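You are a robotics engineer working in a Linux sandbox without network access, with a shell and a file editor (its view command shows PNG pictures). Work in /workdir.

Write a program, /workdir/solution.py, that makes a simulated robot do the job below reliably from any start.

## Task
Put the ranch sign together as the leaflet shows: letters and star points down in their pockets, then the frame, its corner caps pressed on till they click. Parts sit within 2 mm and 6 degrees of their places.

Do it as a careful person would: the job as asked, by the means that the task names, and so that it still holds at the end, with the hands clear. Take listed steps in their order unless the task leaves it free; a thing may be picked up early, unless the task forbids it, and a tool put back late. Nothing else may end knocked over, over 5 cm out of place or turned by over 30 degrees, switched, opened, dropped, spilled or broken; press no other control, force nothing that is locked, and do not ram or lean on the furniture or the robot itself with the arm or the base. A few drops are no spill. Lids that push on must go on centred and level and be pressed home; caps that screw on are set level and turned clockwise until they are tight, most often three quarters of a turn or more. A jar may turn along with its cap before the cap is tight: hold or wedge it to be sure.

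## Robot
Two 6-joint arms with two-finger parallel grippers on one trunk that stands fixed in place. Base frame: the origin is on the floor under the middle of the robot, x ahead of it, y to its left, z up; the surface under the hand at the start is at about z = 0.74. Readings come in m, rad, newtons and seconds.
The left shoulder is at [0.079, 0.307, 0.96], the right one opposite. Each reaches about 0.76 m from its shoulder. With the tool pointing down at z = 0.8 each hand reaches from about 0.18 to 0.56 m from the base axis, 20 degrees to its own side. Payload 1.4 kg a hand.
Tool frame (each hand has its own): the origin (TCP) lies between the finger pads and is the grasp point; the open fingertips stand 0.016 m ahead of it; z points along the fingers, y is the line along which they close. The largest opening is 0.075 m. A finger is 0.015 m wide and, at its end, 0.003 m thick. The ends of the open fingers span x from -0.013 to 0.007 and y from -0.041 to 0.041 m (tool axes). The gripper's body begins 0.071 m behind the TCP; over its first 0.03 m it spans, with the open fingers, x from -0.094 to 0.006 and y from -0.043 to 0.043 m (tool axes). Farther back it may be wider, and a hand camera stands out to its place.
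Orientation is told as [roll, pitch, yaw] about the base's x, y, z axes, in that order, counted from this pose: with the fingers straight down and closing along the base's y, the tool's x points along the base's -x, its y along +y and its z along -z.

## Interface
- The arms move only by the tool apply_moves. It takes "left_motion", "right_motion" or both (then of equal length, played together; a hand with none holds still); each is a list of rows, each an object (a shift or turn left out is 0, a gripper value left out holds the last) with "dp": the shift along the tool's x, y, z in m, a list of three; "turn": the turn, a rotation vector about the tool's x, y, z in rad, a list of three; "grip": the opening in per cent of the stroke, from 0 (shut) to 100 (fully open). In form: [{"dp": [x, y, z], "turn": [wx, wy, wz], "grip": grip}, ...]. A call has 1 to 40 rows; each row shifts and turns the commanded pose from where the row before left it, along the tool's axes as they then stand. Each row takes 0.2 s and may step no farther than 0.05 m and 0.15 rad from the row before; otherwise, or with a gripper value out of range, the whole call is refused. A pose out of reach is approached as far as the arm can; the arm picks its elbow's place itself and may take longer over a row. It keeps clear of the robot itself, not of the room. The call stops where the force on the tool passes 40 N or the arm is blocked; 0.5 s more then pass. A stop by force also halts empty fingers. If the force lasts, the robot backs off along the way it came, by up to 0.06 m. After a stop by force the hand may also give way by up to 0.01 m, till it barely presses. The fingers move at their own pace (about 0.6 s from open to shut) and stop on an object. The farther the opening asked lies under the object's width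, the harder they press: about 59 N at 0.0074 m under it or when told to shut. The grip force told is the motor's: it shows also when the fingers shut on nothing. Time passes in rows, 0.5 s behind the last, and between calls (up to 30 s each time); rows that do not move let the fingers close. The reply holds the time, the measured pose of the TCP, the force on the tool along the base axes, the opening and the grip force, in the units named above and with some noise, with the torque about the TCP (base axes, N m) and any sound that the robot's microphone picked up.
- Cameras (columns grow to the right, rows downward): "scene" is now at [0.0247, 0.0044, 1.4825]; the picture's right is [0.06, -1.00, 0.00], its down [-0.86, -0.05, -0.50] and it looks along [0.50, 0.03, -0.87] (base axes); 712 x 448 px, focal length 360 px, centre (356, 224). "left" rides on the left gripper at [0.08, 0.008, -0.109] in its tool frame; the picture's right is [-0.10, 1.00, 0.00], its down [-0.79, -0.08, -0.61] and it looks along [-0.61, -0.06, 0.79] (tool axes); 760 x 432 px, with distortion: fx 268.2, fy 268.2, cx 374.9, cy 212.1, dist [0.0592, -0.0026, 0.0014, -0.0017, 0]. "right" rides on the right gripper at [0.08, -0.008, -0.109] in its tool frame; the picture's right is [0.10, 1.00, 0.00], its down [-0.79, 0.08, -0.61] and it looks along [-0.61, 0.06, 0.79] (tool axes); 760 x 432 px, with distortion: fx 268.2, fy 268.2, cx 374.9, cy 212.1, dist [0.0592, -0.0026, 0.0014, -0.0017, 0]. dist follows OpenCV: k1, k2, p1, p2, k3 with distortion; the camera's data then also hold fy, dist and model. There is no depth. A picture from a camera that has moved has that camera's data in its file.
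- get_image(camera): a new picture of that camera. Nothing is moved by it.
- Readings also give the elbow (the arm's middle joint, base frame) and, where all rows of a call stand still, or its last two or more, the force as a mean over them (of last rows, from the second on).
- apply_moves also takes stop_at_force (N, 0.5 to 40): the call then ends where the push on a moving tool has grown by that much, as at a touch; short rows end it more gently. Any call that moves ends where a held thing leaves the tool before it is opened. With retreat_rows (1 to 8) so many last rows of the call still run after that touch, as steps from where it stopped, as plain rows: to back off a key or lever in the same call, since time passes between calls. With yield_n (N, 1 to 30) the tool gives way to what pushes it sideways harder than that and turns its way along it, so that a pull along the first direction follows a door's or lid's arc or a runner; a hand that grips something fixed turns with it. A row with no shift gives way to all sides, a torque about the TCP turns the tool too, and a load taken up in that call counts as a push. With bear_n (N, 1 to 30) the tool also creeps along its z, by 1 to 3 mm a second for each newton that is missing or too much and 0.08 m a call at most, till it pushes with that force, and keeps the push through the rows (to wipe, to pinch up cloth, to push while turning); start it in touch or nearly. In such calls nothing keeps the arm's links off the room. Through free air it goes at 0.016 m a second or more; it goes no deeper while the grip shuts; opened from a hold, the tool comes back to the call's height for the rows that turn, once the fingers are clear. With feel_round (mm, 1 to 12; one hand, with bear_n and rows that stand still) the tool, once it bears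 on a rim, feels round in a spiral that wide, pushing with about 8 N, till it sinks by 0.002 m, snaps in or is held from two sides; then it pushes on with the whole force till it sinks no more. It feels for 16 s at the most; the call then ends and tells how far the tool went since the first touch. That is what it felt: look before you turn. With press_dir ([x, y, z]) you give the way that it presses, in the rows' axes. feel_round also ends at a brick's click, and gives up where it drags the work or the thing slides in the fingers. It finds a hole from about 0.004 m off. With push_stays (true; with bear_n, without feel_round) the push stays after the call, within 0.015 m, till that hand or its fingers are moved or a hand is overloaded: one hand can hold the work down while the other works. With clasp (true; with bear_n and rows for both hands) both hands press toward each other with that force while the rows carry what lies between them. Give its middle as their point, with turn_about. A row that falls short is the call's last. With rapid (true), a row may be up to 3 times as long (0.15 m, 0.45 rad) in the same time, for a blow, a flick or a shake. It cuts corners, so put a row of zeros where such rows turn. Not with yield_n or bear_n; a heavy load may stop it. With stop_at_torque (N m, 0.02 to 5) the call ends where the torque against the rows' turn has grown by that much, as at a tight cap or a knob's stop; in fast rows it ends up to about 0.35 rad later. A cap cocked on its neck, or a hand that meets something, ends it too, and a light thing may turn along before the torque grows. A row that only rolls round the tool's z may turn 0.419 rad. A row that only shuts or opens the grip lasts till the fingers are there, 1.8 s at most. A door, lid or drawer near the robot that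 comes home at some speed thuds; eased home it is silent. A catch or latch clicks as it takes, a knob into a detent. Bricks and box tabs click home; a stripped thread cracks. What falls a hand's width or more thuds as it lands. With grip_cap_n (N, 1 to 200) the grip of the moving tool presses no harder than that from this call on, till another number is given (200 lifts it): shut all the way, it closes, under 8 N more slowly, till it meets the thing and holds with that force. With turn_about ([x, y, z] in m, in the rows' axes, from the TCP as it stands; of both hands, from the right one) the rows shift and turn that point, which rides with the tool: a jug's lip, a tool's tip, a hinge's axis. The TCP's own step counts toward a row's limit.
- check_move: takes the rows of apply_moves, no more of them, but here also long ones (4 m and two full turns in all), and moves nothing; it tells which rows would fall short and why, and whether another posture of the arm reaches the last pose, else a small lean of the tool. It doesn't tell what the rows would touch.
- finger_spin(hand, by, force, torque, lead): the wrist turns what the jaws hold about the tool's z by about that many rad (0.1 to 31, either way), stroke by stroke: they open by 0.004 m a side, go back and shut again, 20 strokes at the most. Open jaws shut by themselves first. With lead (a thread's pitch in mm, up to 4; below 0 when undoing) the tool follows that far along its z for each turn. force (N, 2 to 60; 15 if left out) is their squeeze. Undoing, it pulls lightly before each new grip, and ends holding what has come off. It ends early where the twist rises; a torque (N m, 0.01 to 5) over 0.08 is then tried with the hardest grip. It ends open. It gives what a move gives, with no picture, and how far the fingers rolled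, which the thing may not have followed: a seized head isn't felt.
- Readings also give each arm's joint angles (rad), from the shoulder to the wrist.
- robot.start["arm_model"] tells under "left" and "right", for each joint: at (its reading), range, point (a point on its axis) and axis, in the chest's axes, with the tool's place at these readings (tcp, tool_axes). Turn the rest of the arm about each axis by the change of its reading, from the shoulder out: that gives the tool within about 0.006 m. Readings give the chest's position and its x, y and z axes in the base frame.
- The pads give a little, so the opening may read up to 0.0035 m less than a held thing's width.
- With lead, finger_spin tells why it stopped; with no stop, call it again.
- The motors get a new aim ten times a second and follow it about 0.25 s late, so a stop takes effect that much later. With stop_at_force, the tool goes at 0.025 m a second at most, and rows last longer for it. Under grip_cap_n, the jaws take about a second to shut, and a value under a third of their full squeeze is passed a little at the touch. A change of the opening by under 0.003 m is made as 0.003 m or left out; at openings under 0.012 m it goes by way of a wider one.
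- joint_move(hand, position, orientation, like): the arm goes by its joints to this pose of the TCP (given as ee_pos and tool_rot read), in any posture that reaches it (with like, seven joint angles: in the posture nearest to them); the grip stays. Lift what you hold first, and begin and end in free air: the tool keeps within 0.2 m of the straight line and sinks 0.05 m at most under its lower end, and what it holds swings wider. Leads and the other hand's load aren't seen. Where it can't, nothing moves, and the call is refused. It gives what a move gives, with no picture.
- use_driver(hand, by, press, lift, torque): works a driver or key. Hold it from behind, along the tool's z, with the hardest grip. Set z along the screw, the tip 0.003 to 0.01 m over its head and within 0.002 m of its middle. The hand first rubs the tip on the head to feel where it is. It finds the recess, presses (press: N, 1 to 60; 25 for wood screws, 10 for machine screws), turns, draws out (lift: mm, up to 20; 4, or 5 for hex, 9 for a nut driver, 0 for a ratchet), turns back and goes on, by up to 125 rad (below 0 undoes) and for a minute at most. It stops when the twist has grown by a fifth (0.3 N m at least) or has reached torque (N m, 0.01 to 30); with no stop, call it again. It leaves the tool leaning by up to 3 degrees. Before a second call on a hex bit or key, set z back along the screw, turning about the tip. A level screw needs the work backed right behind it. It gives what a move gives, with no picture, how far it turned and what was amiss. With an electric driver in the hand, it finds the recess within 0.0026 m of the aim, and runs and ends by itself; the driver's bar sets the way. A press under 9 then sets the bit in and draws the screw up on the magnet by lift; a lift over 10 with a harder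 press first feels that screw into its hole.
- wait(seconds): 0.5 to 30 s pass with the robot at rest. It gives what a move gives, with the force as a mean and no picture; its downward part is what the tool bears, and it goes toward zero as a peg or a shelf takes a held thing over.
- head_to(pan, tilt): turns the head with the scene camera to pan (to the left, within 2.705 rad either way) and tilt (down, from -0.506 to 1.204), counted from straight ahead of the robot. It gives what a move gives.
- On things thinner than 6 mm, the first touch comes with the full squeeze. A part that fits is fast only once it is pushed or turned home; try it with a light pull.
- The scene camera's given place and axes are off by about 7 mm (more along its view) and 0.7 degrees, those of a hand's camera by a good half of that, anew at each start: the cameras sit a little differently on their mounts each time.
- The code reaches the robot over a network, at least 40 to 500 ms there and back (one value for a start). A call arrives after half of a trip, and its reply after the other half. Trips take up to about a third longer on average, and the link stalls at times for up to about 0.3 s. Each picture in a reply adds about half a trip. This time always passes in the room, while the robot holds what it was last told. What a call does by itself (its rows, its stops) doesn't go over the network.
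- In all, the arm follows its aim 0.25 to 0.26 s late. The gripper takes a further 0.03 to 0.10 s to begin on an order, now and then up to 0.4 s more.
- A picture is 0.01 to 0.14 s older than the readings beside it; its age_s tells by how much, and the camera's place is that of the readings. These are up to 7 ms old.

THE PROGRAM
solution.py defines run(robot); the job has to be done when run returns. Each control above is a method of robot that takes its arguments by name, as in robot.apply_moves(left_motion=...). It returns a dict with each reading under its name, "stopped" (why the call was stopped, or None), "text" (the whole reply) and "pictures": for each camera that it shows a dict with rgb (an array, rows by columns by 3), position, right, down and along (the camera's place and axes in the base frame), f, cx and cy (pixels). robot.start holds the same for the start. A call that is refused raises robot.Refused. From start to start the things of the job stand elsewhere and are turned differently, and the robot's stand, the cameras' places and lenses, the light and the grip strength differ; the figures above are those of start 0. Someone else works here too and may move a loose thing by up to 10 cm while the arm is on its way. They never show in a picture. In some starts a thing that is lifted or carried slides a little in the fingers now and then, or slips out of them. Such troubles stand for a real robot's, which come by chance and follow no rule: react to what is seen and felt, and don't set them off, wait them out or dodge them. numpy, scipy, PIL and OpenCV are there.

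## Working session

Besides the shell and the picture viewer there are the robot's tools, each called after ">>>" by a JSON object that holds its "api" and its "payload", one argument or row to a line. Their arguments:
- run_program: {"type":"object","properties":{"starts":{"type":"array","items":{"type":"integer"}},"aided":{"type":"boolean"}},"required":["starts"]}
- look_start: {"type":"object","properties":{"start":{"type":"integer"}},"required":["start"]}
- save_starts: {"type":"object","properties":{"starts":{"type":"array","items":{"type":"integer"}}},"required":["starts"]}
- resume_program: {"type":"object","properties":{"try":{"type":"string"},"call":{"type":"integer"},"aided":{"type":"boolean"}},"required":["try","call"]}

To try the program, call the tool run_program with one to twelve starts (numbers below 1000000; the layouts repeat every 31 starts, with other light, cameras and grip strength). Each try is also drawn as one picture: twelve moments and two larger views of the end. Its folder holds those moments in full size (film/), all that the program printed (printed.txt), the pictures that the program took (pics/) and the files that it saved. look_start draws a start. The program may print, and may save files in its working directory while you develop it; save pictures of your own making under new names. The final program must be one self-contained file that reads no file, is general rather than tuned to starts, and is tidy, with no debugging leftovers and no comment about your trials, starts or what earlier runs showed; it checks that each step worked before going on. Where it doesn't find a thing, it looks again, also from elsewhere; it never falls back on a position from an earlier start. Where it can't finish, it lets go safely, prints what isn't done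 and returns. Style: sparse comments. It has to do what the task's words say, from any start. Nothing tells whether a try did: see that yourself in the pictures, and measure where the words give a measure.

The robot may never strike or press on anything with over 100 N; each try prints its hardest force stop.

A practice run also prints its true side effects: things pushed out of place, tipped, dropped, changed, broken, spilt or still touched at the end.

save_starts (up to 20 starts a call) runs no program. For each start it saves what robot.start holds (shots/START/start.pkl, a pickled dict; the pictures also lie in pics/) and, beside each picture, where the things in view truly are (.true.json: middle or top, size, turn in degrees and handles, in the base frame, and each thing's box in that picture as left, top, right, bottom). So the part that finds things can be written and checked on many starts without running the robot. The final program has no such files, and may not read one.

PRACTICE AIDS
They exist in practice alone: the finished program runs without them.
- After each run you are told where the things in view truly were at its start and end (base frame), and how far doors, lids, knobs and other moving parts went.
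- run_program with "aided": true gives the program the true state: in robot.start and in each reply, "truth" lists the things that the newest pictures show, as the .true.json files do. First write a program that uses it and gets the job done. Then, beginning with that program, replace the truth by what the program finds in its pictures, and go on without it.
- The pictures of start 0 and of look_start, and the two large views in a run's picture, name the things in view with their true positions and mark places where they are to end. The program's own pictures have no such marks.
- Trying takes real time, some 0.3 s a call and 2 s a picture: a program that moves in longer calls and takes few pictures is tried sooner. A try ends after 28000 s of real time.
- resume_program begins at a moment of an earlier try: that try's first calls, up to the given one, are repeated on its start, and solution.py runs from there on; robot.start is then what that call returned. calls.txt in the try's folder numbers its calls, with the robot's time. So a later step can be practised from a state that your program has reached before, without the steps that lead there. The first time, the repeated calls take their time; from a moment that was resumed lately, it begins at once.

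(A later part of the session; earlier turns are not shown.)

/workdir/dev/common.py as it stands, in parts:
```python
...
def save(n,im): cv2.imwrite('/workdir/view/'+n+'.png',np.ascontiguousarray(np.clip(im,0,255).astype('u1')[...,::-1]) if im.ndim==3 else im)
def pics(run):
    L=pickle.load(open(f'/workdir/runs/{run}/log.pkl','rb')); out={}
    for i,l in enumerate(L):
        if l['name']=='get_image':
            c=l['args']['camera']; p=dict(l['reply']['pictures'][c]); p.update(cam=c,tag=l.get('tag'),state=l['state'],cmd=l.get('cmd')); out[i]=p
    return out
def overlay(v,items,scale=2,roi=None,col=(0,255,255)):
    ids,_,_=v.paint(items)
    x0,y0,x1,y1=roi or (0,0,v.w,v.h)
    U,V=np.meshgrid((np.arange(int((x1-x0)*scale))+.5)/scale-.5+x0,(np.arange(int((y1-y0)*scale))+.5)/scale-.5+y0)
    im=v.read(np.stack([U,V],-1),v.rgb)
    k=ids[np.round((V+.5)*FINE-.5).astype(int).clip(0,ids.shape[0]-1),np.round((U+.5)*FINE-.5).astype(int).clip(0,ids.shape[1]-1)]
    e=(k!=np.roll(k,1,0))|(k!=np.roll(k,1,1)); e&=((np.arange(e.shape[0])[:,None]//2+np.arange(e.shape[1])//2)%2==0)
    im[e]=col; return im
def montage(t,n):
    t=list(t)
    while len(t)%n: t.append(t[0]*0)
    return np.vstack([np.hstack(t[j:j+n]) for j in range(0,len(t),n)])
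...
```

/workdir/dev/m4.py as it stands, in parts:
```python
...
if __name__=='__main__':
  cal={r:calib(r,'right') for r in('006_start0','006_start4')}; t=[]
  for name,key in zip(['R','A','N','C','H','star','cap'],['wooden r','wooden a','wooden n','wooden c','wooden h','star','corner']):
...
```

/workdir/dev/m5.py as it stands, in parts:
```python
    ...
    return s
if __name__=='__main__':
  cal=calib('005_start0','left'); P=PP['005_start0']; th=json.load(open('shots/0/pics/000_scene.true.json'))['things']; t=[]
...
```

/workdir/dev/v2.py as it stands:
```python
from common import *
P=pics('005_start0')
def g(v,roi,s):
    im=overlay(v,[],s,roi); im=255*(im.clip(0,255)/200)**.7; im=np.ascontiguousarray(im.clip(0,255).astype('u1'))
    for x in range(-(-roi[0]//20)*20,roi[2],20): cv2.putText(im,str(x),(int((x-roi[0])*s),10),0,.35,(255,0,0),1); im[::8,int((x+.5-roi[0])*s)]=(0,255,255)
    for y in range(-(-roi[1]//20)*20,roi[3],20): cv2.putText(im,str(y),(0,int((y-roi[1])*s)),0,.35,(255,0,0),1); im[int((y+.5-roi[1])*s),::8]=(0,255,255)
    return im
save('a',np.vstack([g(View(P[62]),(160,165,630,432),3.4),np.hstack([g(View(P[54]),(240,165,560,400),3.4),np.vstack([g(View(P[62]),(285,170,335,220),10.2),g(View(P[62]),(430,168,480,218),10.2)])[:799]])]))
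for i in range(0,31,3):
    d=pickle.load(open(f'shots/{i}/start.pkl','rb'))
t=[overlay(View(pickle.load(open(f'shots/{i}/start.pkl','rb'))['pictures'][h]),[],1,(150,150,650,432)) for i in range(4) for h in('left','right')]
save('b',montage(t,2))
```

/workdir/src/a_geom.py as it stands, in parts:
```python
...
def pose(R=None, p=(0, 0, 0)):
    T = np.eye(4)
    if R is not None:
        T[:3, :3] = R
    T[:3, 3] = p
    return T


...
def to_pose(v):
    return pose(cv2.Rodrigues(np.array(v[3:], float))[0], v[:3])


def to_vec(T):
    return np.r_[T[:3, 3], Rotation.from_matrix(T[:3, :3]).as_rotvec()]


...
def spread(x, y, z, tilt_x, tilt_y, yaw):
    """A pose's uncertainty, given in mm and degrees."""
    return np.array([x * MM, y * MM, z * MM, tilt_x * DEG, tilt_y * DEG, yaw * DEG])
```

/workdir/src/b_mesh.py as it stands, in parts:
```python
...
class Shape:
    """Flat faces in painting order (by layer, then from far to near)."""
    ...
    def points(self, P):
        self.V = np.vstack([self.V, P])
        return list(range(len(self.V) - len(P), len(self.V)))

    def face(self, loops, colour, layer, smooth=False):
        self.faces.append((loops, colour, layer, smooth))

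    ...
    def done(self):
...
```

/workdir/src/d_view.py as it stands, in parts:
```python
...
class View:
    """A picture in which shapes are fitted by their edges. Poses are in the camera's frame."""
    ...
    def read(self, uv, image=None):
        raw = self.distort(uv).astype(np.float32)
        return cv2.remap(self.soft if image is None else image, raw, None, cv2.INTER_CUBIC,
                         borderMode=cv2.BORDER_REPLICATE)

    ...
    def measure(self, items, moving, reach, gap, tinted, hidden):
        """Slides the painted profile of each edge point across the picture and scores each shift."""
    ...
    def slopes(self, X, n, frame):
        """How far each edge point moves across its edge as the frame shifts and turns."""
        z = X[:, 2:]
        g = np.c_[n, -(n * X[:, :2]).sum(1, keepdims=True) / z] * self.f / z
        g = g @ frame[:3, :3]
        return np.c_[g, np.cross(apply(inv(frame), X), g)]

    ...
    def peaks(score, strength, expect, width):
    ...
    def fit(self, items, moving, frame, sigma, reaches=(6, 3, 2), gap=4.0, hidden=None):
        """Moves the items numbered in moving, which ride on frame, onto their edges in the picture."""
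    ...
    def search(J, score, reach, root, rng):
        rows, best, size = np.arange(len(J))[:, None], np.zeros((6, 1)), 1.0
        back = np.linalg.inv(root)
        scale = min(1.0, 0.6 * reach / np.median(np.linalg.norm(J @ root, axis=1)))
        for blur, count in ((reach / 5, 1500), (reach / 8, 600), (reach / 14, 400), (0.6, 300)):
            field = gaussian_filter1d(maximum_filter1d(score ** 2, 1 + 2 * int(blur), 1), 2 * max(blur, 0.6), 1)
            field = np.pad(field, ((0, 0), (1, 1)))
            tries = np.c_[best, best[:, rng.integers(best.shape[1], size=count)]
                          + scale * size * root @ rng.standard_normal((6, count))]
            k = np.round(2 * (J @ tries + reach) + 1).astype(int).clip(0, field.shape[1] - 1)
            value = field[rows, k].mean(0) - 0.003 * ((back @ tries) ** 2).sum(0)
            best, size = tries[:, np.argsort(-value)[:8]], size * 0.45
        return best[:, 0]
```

View /workdir/view/a.png

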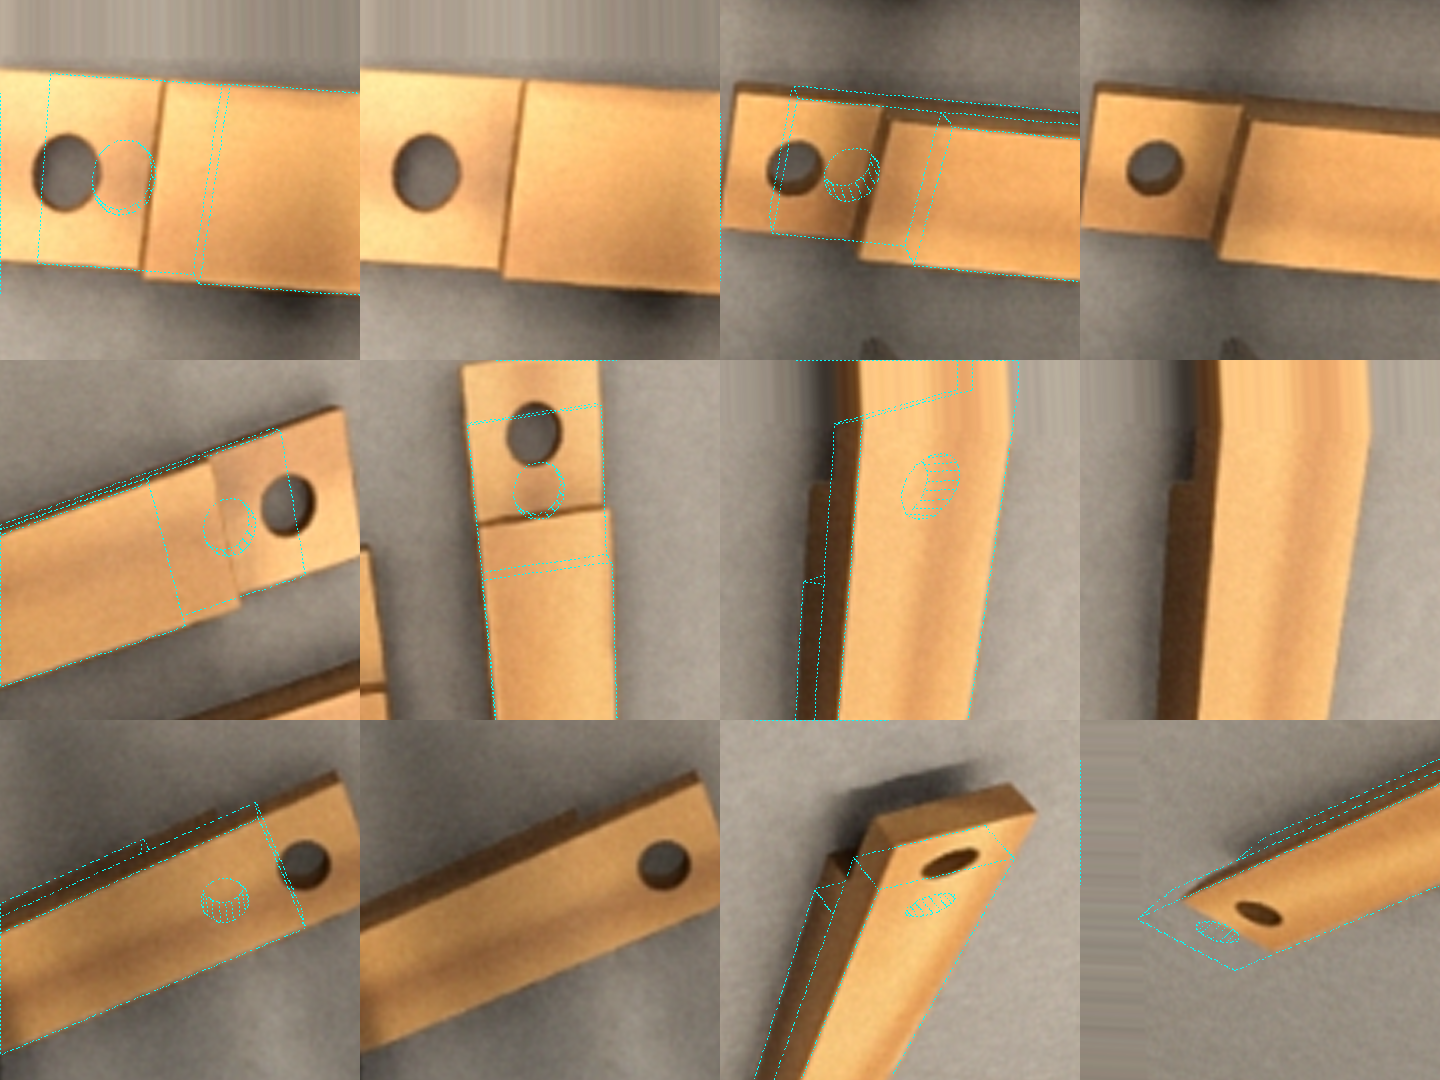

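View /workdir/view/b.png

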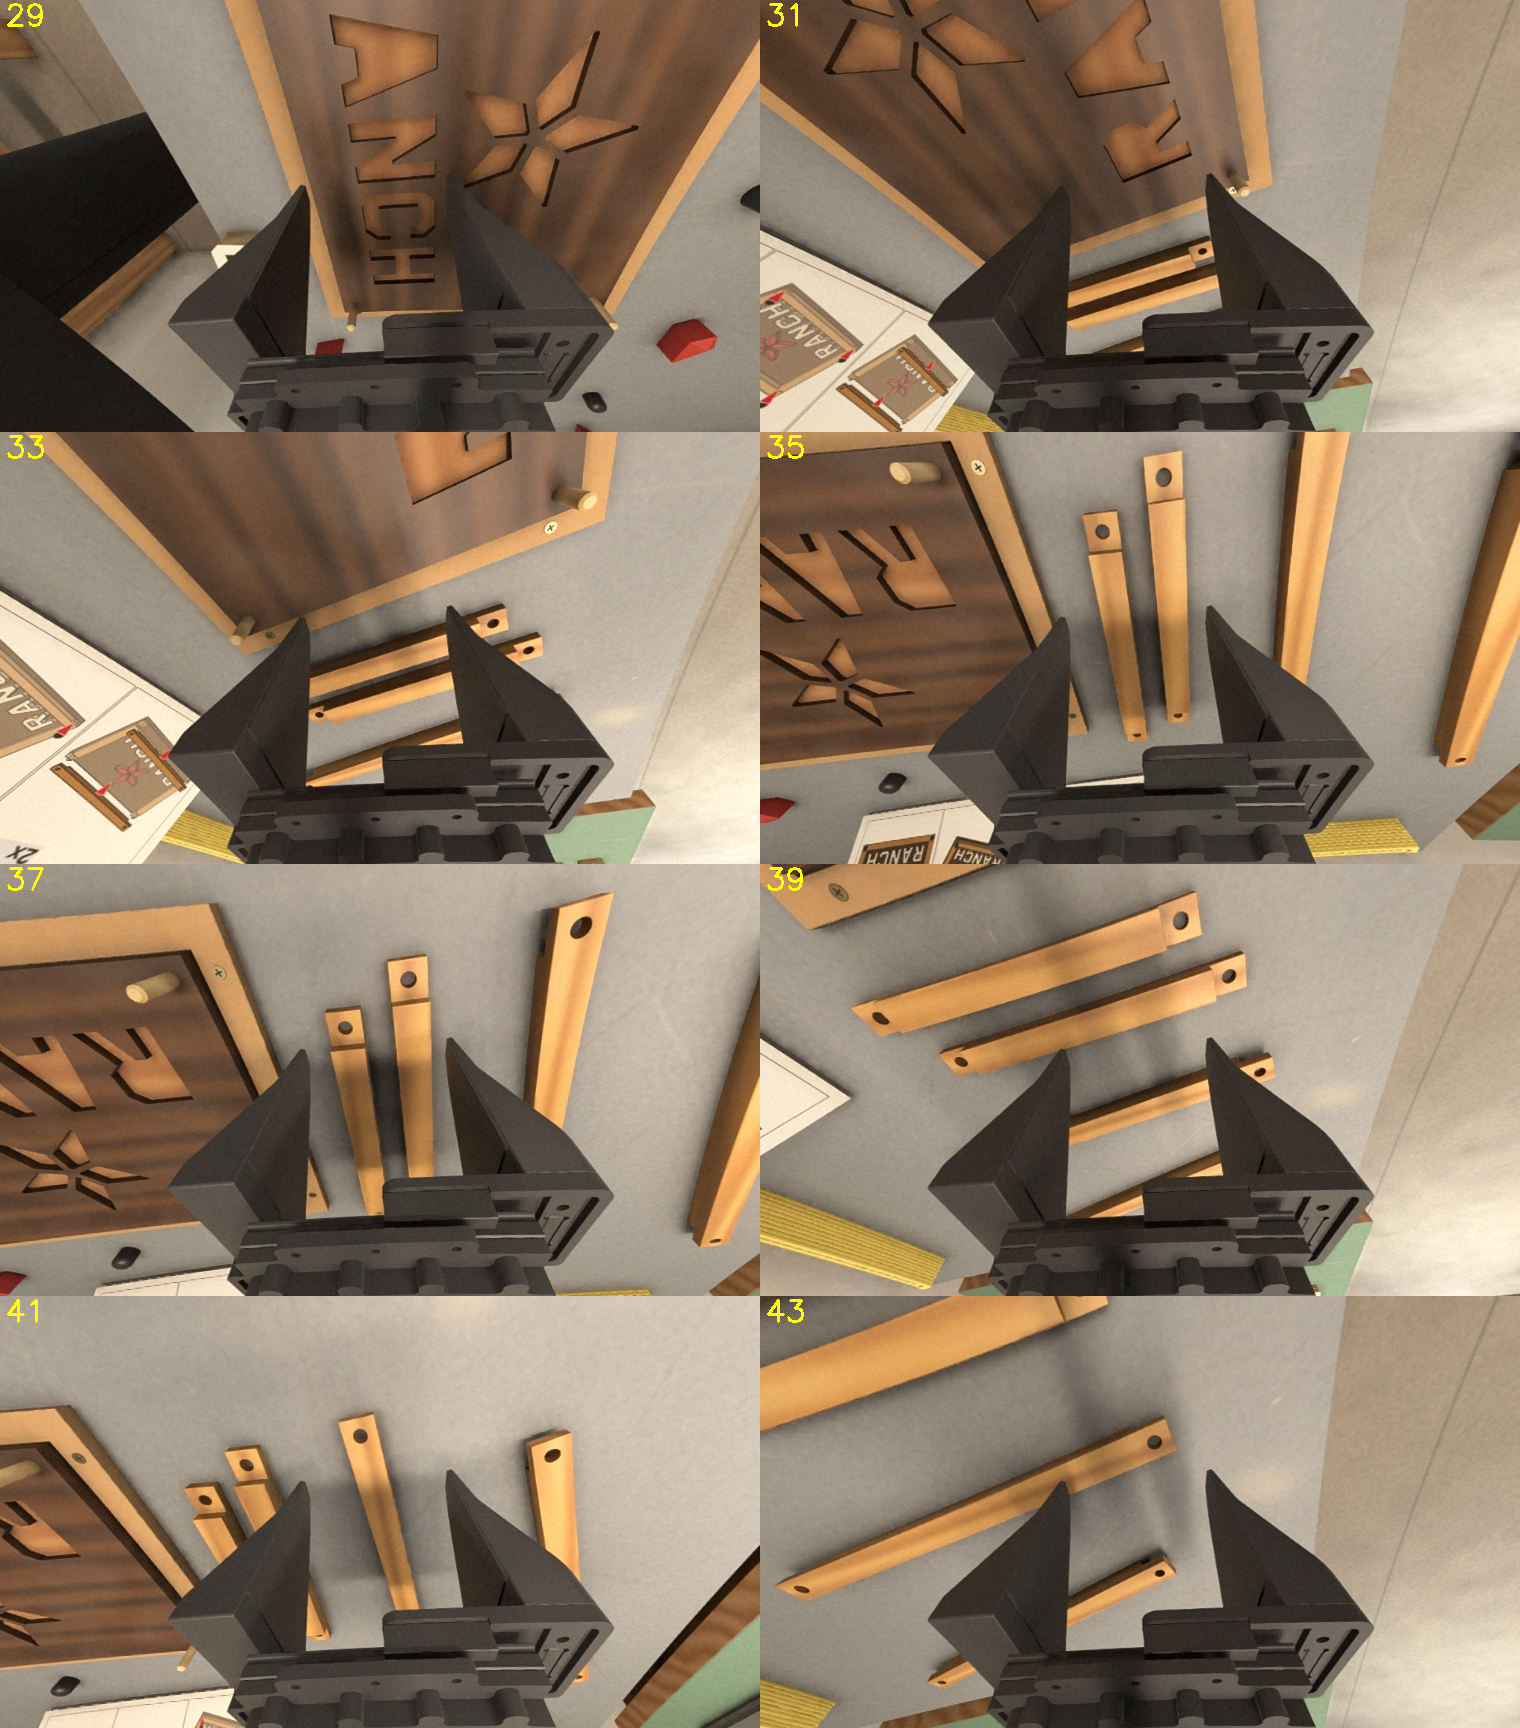

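```bash
cd /workdir; sed -i 's/,3\.4)/,3)/g; s/,10\.2)/,9)/g; s/\[:799\]/[:705]/' dev/v2.py; python3 dev/v2.py && echo ok
```

```text
ok
```

View /workdir/view/a.png

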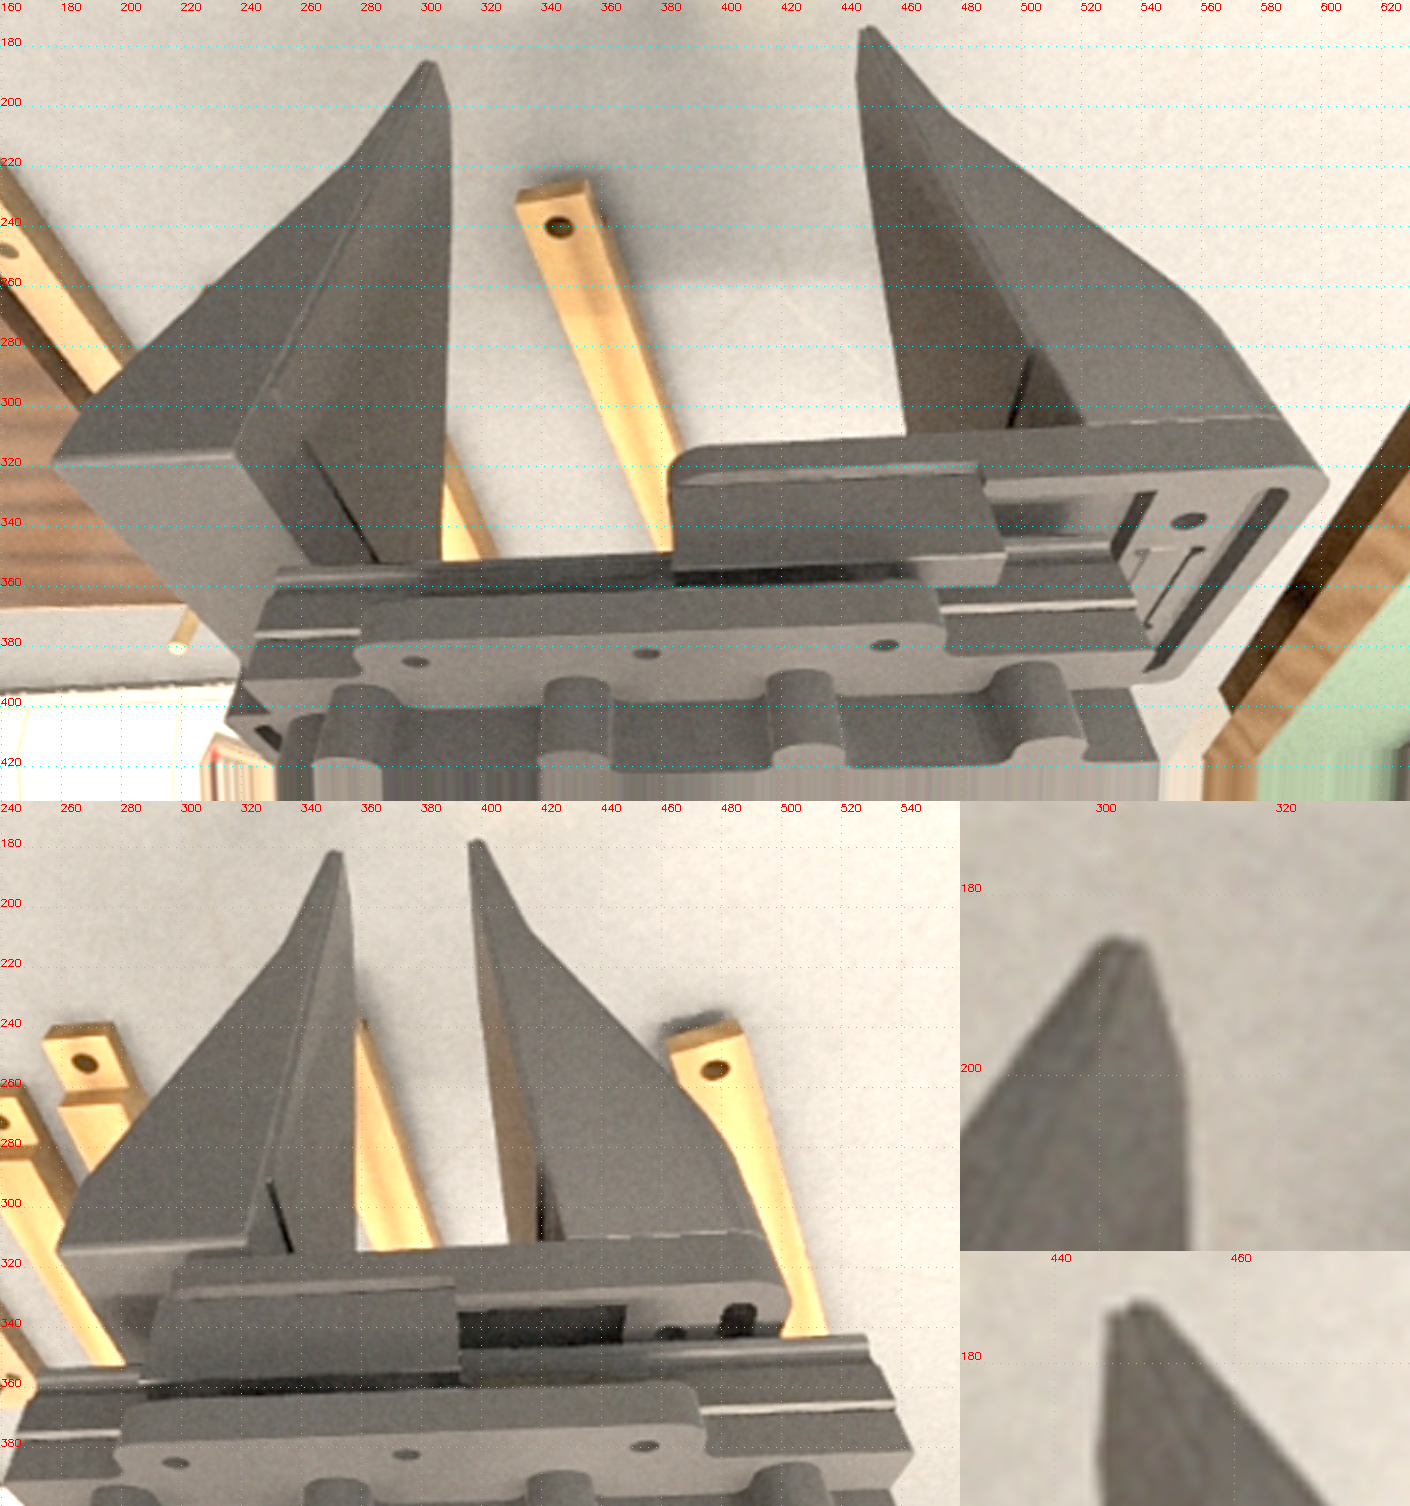

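View /workdir/view/b.png

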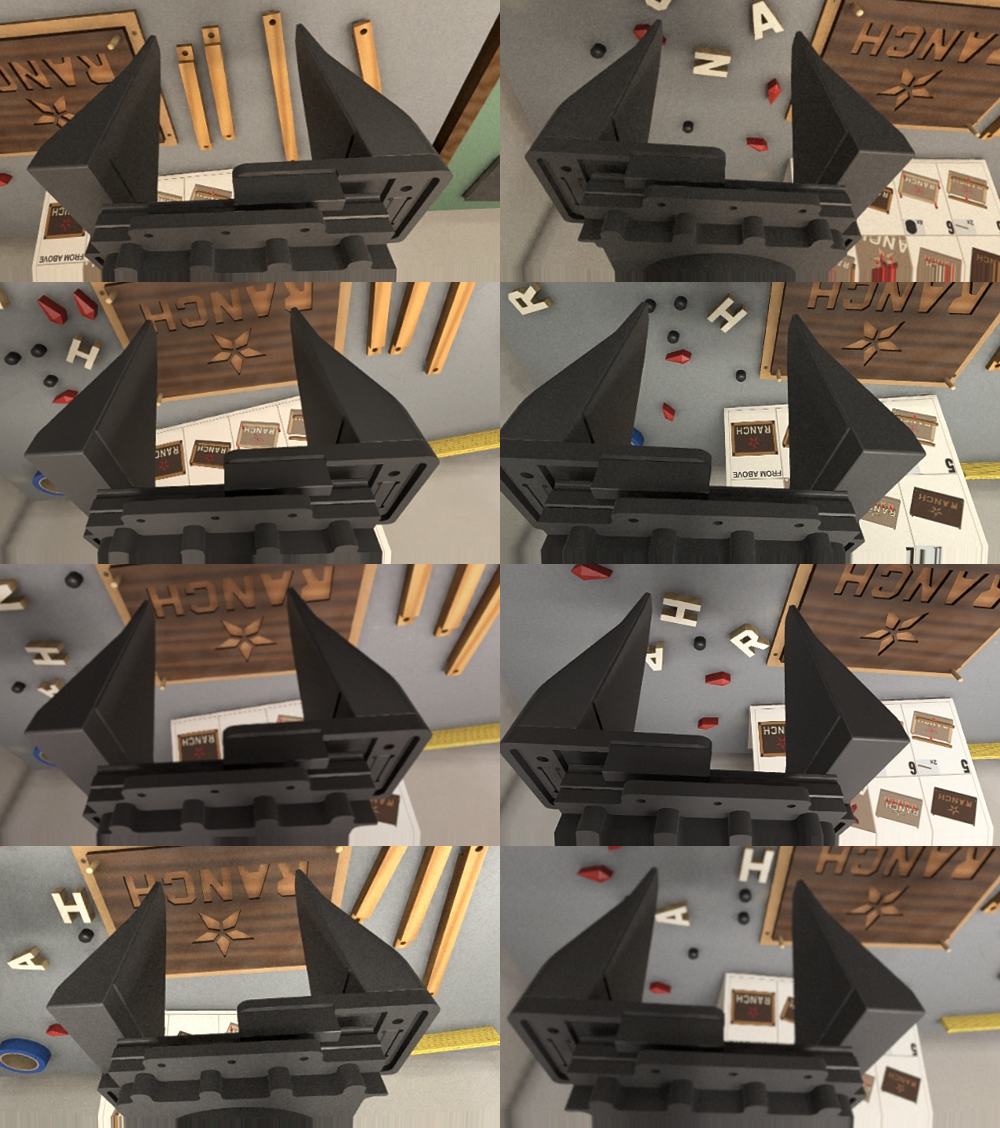

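```bash
cd /workdir; cat > dev/g1.py <<'E'
from common import *
def mount(h):
    s=1 if h=='left' else -1
    u,_,v=np.linalg.svd(np.array([[-.0979*s,.9952,0],[-.7862,-.0774*s,-.6131],[-.6101,-.06*s,.7901]]).T); return pose(u@v,(.0803,.0079*s,-.1088))
M=mount('left'); c=np.array([374.9,212.1]); f=268.2
ray=lambda u:M[:3,:3]@np.r_[(np.array(u)-c)/f,1]
def tri(u1,u2,sgn):
    A=np.c_[ray(u1),-ray(u2)]; d=np.array([0,sgn*.02645,0]); t=np.linalg.lstsq(A,d,rcond=None)[0]
    return (M[:3,3]+t[0]*ray(u1)-[0,sgn*.0375,0])*1000
def onp(u,ax,val,sgn=0,w=75):
    r=ray(u); return (M[:3,3]+r*(val*MM-M[ax,3])/r[ax])*1000-[0,sgn*w/2,0]
np.set_printoptions(precision=1)
for n,a,b,s in [('Atip',(301,185),(330,181),-1),('Atipin',(304.5,185.5),(333.5,181),-1),('Akink',(277,217),(314,213),-1),('A3',(188,296),(248,291),-1),('Abase',(177,318.5),(238,315),-1),('Abasein',(238,315),(301,311),-1),
 ('Btip',(450,173.5),(379.5,177.3),1),('Btipin',(445.5,174.5),(375.8,177.7),1),('Bkink',(476,203),(396,208),1),('B3',(560,266),(460,274),1),('Bbase',(587,303),(475,309),1),('Bb2',(602,324),(484,331),1),('Bin',(521,306),(408,310),1),('car',(382,326),(273,332),1),('car2',(485,318),(371,323),1)]:
    print(n,tri(a,b,s))
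E
sed -i 's/(301,185),(330,181)/(301,185),(350,181)/; s/(333.5,181)/(353.5,181)/; s/(314,213)/(334,213)/; s/(248,291)/(268,291)/; s/(177,318.5),(238,315)/(177,318.5),(258,315)/; s/(301,311)/(321,311)/; s/(379.5,177.3)/(399.5,177.3)/; s/(375.8,177.7)/(395.8,177.7)/; s/(396,208)/(416,208)/; s/(460,274)/(480,274)/; s/(475,309)/(495,309)/; s/(484,331)/(504,331)/; s/(408,310)/(428,310)/; s/(273,332)/(293,332)/; s/(371,323)/(391,323)/' dev/g1.py
cat >> dev/g1.py <<'E'
for u in [(309.5,200),(310,240),(307,351)]: print('Aback',onp(u,1,-37.5,-1))
for u in [(445,190),(452,240),(462,309)]: print('Bback',onp(u,1,37.5,1))
for u in [(252,353),(530,344),(545,382),(240,391)]: print('body',onp(u,2,-73),onp(u,0,0))
E
python3 dev/g1.py
```

```text
Atip [ 8.1 -1.4 13.3]
Atipin [ 7.7  0.5 13.1]
Akink [  8.   -6.7 -13.2]
A3 [ 12.4 -21.6 -57.3]
Abase [  8.3 -24.5 -62.5]
Abasein [  7.9  -4.8 -62.2]
Btip [ 6.5  2.7 14.7]
Btipin [ 5.2  0.8 16.4]
Bkink [  6.7   8.1 -12.6]
B3 [  5.3  25.2 -49. ]
Bbase [  5.3  25.5 -63. ]
Bb2 [  5.   25.7 -69.4]
Bin [  8.1   5.4 -64.5]
car [  6.5 -34.8 -67.5]
car2 [  7.9  -5.6 -67.5]
Aback [-3.3  0.  15.3]
Aback [-17.9   0.   -2.1]
Aback [-47.7   0.  -47.9]
Bback [-1.5  0.  11.7]
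Bback [-17.5   0.  -10.2]
Bback [-36.2   0.  -37.3]
body [  5.5 -34.7 -73. ] [  0.  -37.8 -70.4]
body [  3.1  42.9 -73. ] [  0.   44.3 -71.6]
body [-24.   54.4 -73. ] [  0.   43.7 -81.2]
body [-21.6 -49.6 -73. ] [  0.  -37.4 -80.6]
```

```bash
cd /workdir; python3 - <<'E'
s=open('src/d_view.py').read()
s=s.replace("""        back = np.linalg.inv(root)
""","""        back = np.linalg.inv(root)
        weight = np.sqrt((J @ np.linalg.inv(J.T @ J + back.T @ back) * J).sum(1))
        weight /= weight.sum() + 1e-12
""").replace("value = field[rows, k].mean(0) -","value = weight @ field[rows, k] -")
open('src/d_view.py','w').write(s)
E
cat > dev/g2.py <<'E'
from common import *
def mount(h):
    s=1 if h=='left' else -1
    u,_,v=np.linalg.svd(np.array([[-.0979*s,.9952,0],[-.7862,-.0774*s,-.6131],[-.6101,-.06*s,.7901]]).T); return pose(u@v,(.0803,.0079*s,-.1088))
A=[(6.5,0,15),(6.5,-2.3,15),(6.5,-7.3,-13),(6.5,-24.5,-55),(6.5,-25,-63.5),(-45,-25,-63.5),(-45,0,-63.5),(-47,0,-48),(-17.7,0,-4),(-3,0,15)]
B=[(6.5,0,15),(-3,0,15),(-17.7,0,-5),(-40,0,-40),(-40,0,-62),(6,25.5,-69.4),(6,25.2,-49),(6.5,7.6,-13),(6.5,2.3,15)]
CAR=[(6,-35,-65.5),(6,-32,-63),(6,25,-63),(6,25.7,-69.4),(-20,25.7,-69.4),(-20,-35,-69.4),(6,-35,-69.4)]
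BODY=[(1,-38,-71),(1,44,-71),(1,44,-81),(-14,53,-84),(-14,53,-120),(-14,-47,-120),(-14,-47,-81),(1,-38,-81)]
parts=[BODY,CAR,A,B]; x0=np.concatenate([np.ravel(p) for p in parts]).astype(float); cut=np.cumsum([0]+[len(p) for p in parts])
def grip(x,h,w):
    s=Shape(); X=x.reshape(-1,3)
    for k,sg in enumerate((0,1,-1,1)):
        P=(X[cut[k]:cut[k+1]]+(0,sg*w*500,0))*(1,1 if h=='left' else -1,1)*MM
        n=np.cross(P,np.roll(P,-1,0)).sum(0); L=s.points(P)
        s.face([L if n@(mount(h)[:3,3]-P.mean(0))>0 else L[::-1]],(52,50,48),0)
    return s
if __name__=='__main__':
    D=[]
    for run,h,ids in(('005_start0','left',(50,52,54,56,58,60,62)),('006_start0','right',(78,80,82,84)),('006_start4','right',(90,92,94,96))):
        P=pics(run)
        for i in ids: D.append((View(P[i]),h,P[i]['state'][h+'_gripper_width'],run))
    for i in range(1,31):
        d=pickle.load(open(f'shots/{i}/start.pkl','rb'))
        for h in('left','right'): D.append((View(d['pictures'][h]),h,.075,f'{i}{h}'))
    G=sorted(set(d[3] for d in D)); sig=spread(2.5,2.5,2.5,.3,.3,.3); x=x0.copy(); Ms={}
    for v,h,w,g in D:
        if w<.07: continue
        T=inv(mount(h)); f=v.fit([(grip(x,h,w).done(),T)],[0],np.eye(4),sig,(24,10,3)); Ms[g]=f.T@T
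    H0={g:[d[1] for d in D if d[3]==g][0] for g in G}
    sx=np.full(x0.shape,3.).reshape(-1,3)
    for k in (15,22,23,24,25,26,27,28): sx[k,1]=.3
    sx=sx.ravel(); nx=len(x)
    for reach in(4,3,3,2,2):
        data=[]
        for v,h,w,g in D:
            S=grip(x,h,w).done(); T=Ms[g]
            X,uv,n,score,st,meta=v.measure([(S,T)],[0],reach,2.5,False,None); e=meta[:,0].astype(int); s=meta[:,1]
            Jt=v.slopes(X,n,T)[:,:3]*(1,1 if h=='left' else -1,1)*MM; Jx=np.zeros((len(X),nx//3,3)); j=np.arange(len(X))
            Jx[j,S.edges[e,0]]+=Jt*(1-s)[:,None]; Jx[j,S.edges[e,1]]+=Jt*s[:,None]
            off,q,con=v.peaks(score,st,np.zeros(len(X)),2)
            data.append((v.slopes(X,n,np.eye(4)),Jx.reshape(len(X),-1),off,q**2/(.16+(4/np.maximum(con,1))**2)/2*(.3 if w>.07 else 1)))
        N=nx+6*len(G); d=np.zeros(N)
        for width in(2,1,.6,.5):
            H=np.zeros((N,N)); b=np.zeros(N); H[:nx,:nx]+=np.diag(1/sx**2); b[:nx]-=(x-x0)/sx**2; R=[]
            for k,g in enumerate(G):
                a=nx+6*k; H[a:a+6,a:a+6]+=np.diag(1/sig**2); b[a:a+6]-=to_vec(Ms[g]@mount(H0[g]))/sig**2
            for (v,h,w,g),(J,Jx,off,wt) in zip(D,data):
                a=nx+6*G.index(g); idx=np.r_[:nx,a:a+6]; Am=np.c_[Jx,J]; r=off-Am@d[idx]; ww=wt/(1+(r/width)**2)**2
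                H[np.ix_(idx,idx)]+=Am.T*ww@Am; b[idx]+=Am.T*ww@off; R.append(r[wt>.3])
            d=np.linalg.solve(H,b)
        x+=d[:nx]
        for k,g in enumerate(G): Ms[g]=to_pose(d[nx+6*k:][:6])@Ms[g]
        R=np.concatenate(R); print(len(R),1.48*np.median(abs(R)))
    for k in range(4): print([tuple(p) for p in x.reshape(-1,3)[cut[k]:cut[k+1]].round(1).tolist()])
    E=np.array([to_vec(Ms[g]@mount(H0[g]))*[1e3,1e3,1e3,57,57,57] for g in G]); print(E.mean(0),E.std(0),abs(E).max(0)); print(G[:3],E[:3])
    pickle.dump(x,open('dev/gfit.pkl','wb'))
    save('a',montage([overlay(D[k][0],[(grip(x,D[k][1],D[k][2]).done(),Ms[D[k][3]])],1.4,(130,150,650,432)) for k in(2,6,10,17)],2))
E
python3 dev/g2.py
```

```text
28343 0.16832407828072432
29074 0.14799256529197521
29452 0.14161159937737453
28735 0.1352136809869054
28884 0.13497934395920894
[(-0.1, -39.7, -70.7), (0.5, 42.9, -70.8), (-0.5, 42.9, -79.7), (-14.3, 52.2, -83.5), (-13.9, 53.2, -120.0), (-13.8, -47.8, -120.0), (-17.8, -47.1, -74.1), (2.4, -35.4, -75.6)]
[(5.7, -35.0, -64.8), (7.9, -32.2, -64.5), (5.9, 23.9, -63.1), (4.1, 25.3, -69.1), (-23.5, 25.5, -69.0), (-18.2, -35.6, -70.2), (7.3, -34.9, -69.6)]
[(6.0, -0.2, 15.6), (6.2, -2.8, 15.5), (6.6, -7.4, -12.1), (6.9, -24.7, -54.2), (7.0, -24.6, -62.3), (-44.3, -24.6, -62.4), (-46.7, 5.2, -62.5), (-52.3, -1.9, -40.8), (-17.5, -0.2, 1.6), (-4.5, -0.0, 15.5)]
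[(6.2, 0.1, 14.9), (-4.4, 0.1, 15.3), (-17.6, 0.1, 0.9), (-45.1, 1.9, -30.6), (-40.6, -2.4, -61.8), (4.0, 25.4, -69.2), (6.2, 23.7, -49.7), (6.7, 7.5, -12.2), (6.3, 2.7, 15.7)]
[-0.2406 -0.1336  0.5845  0.0066 -0.0485  0.0704] [2.0484 2.2741 4.1596 0.2136 0.2359 0.1913] [ 4.414   6.0634 10.2263  0.6239  0.5221  0.5366]
['005_start0', '006_start0', '006_start4'] [[ 0.7083 -1.4453 -1.4462 -0.4958 -0.1847  0.4408]
 [ 1.717  -3.3193  5.3118 -0.0052  0.1378 -0.1511]
 [-4.1953 -2.0926  5.7534 -0.6239  0.0528  0.3794]]
```

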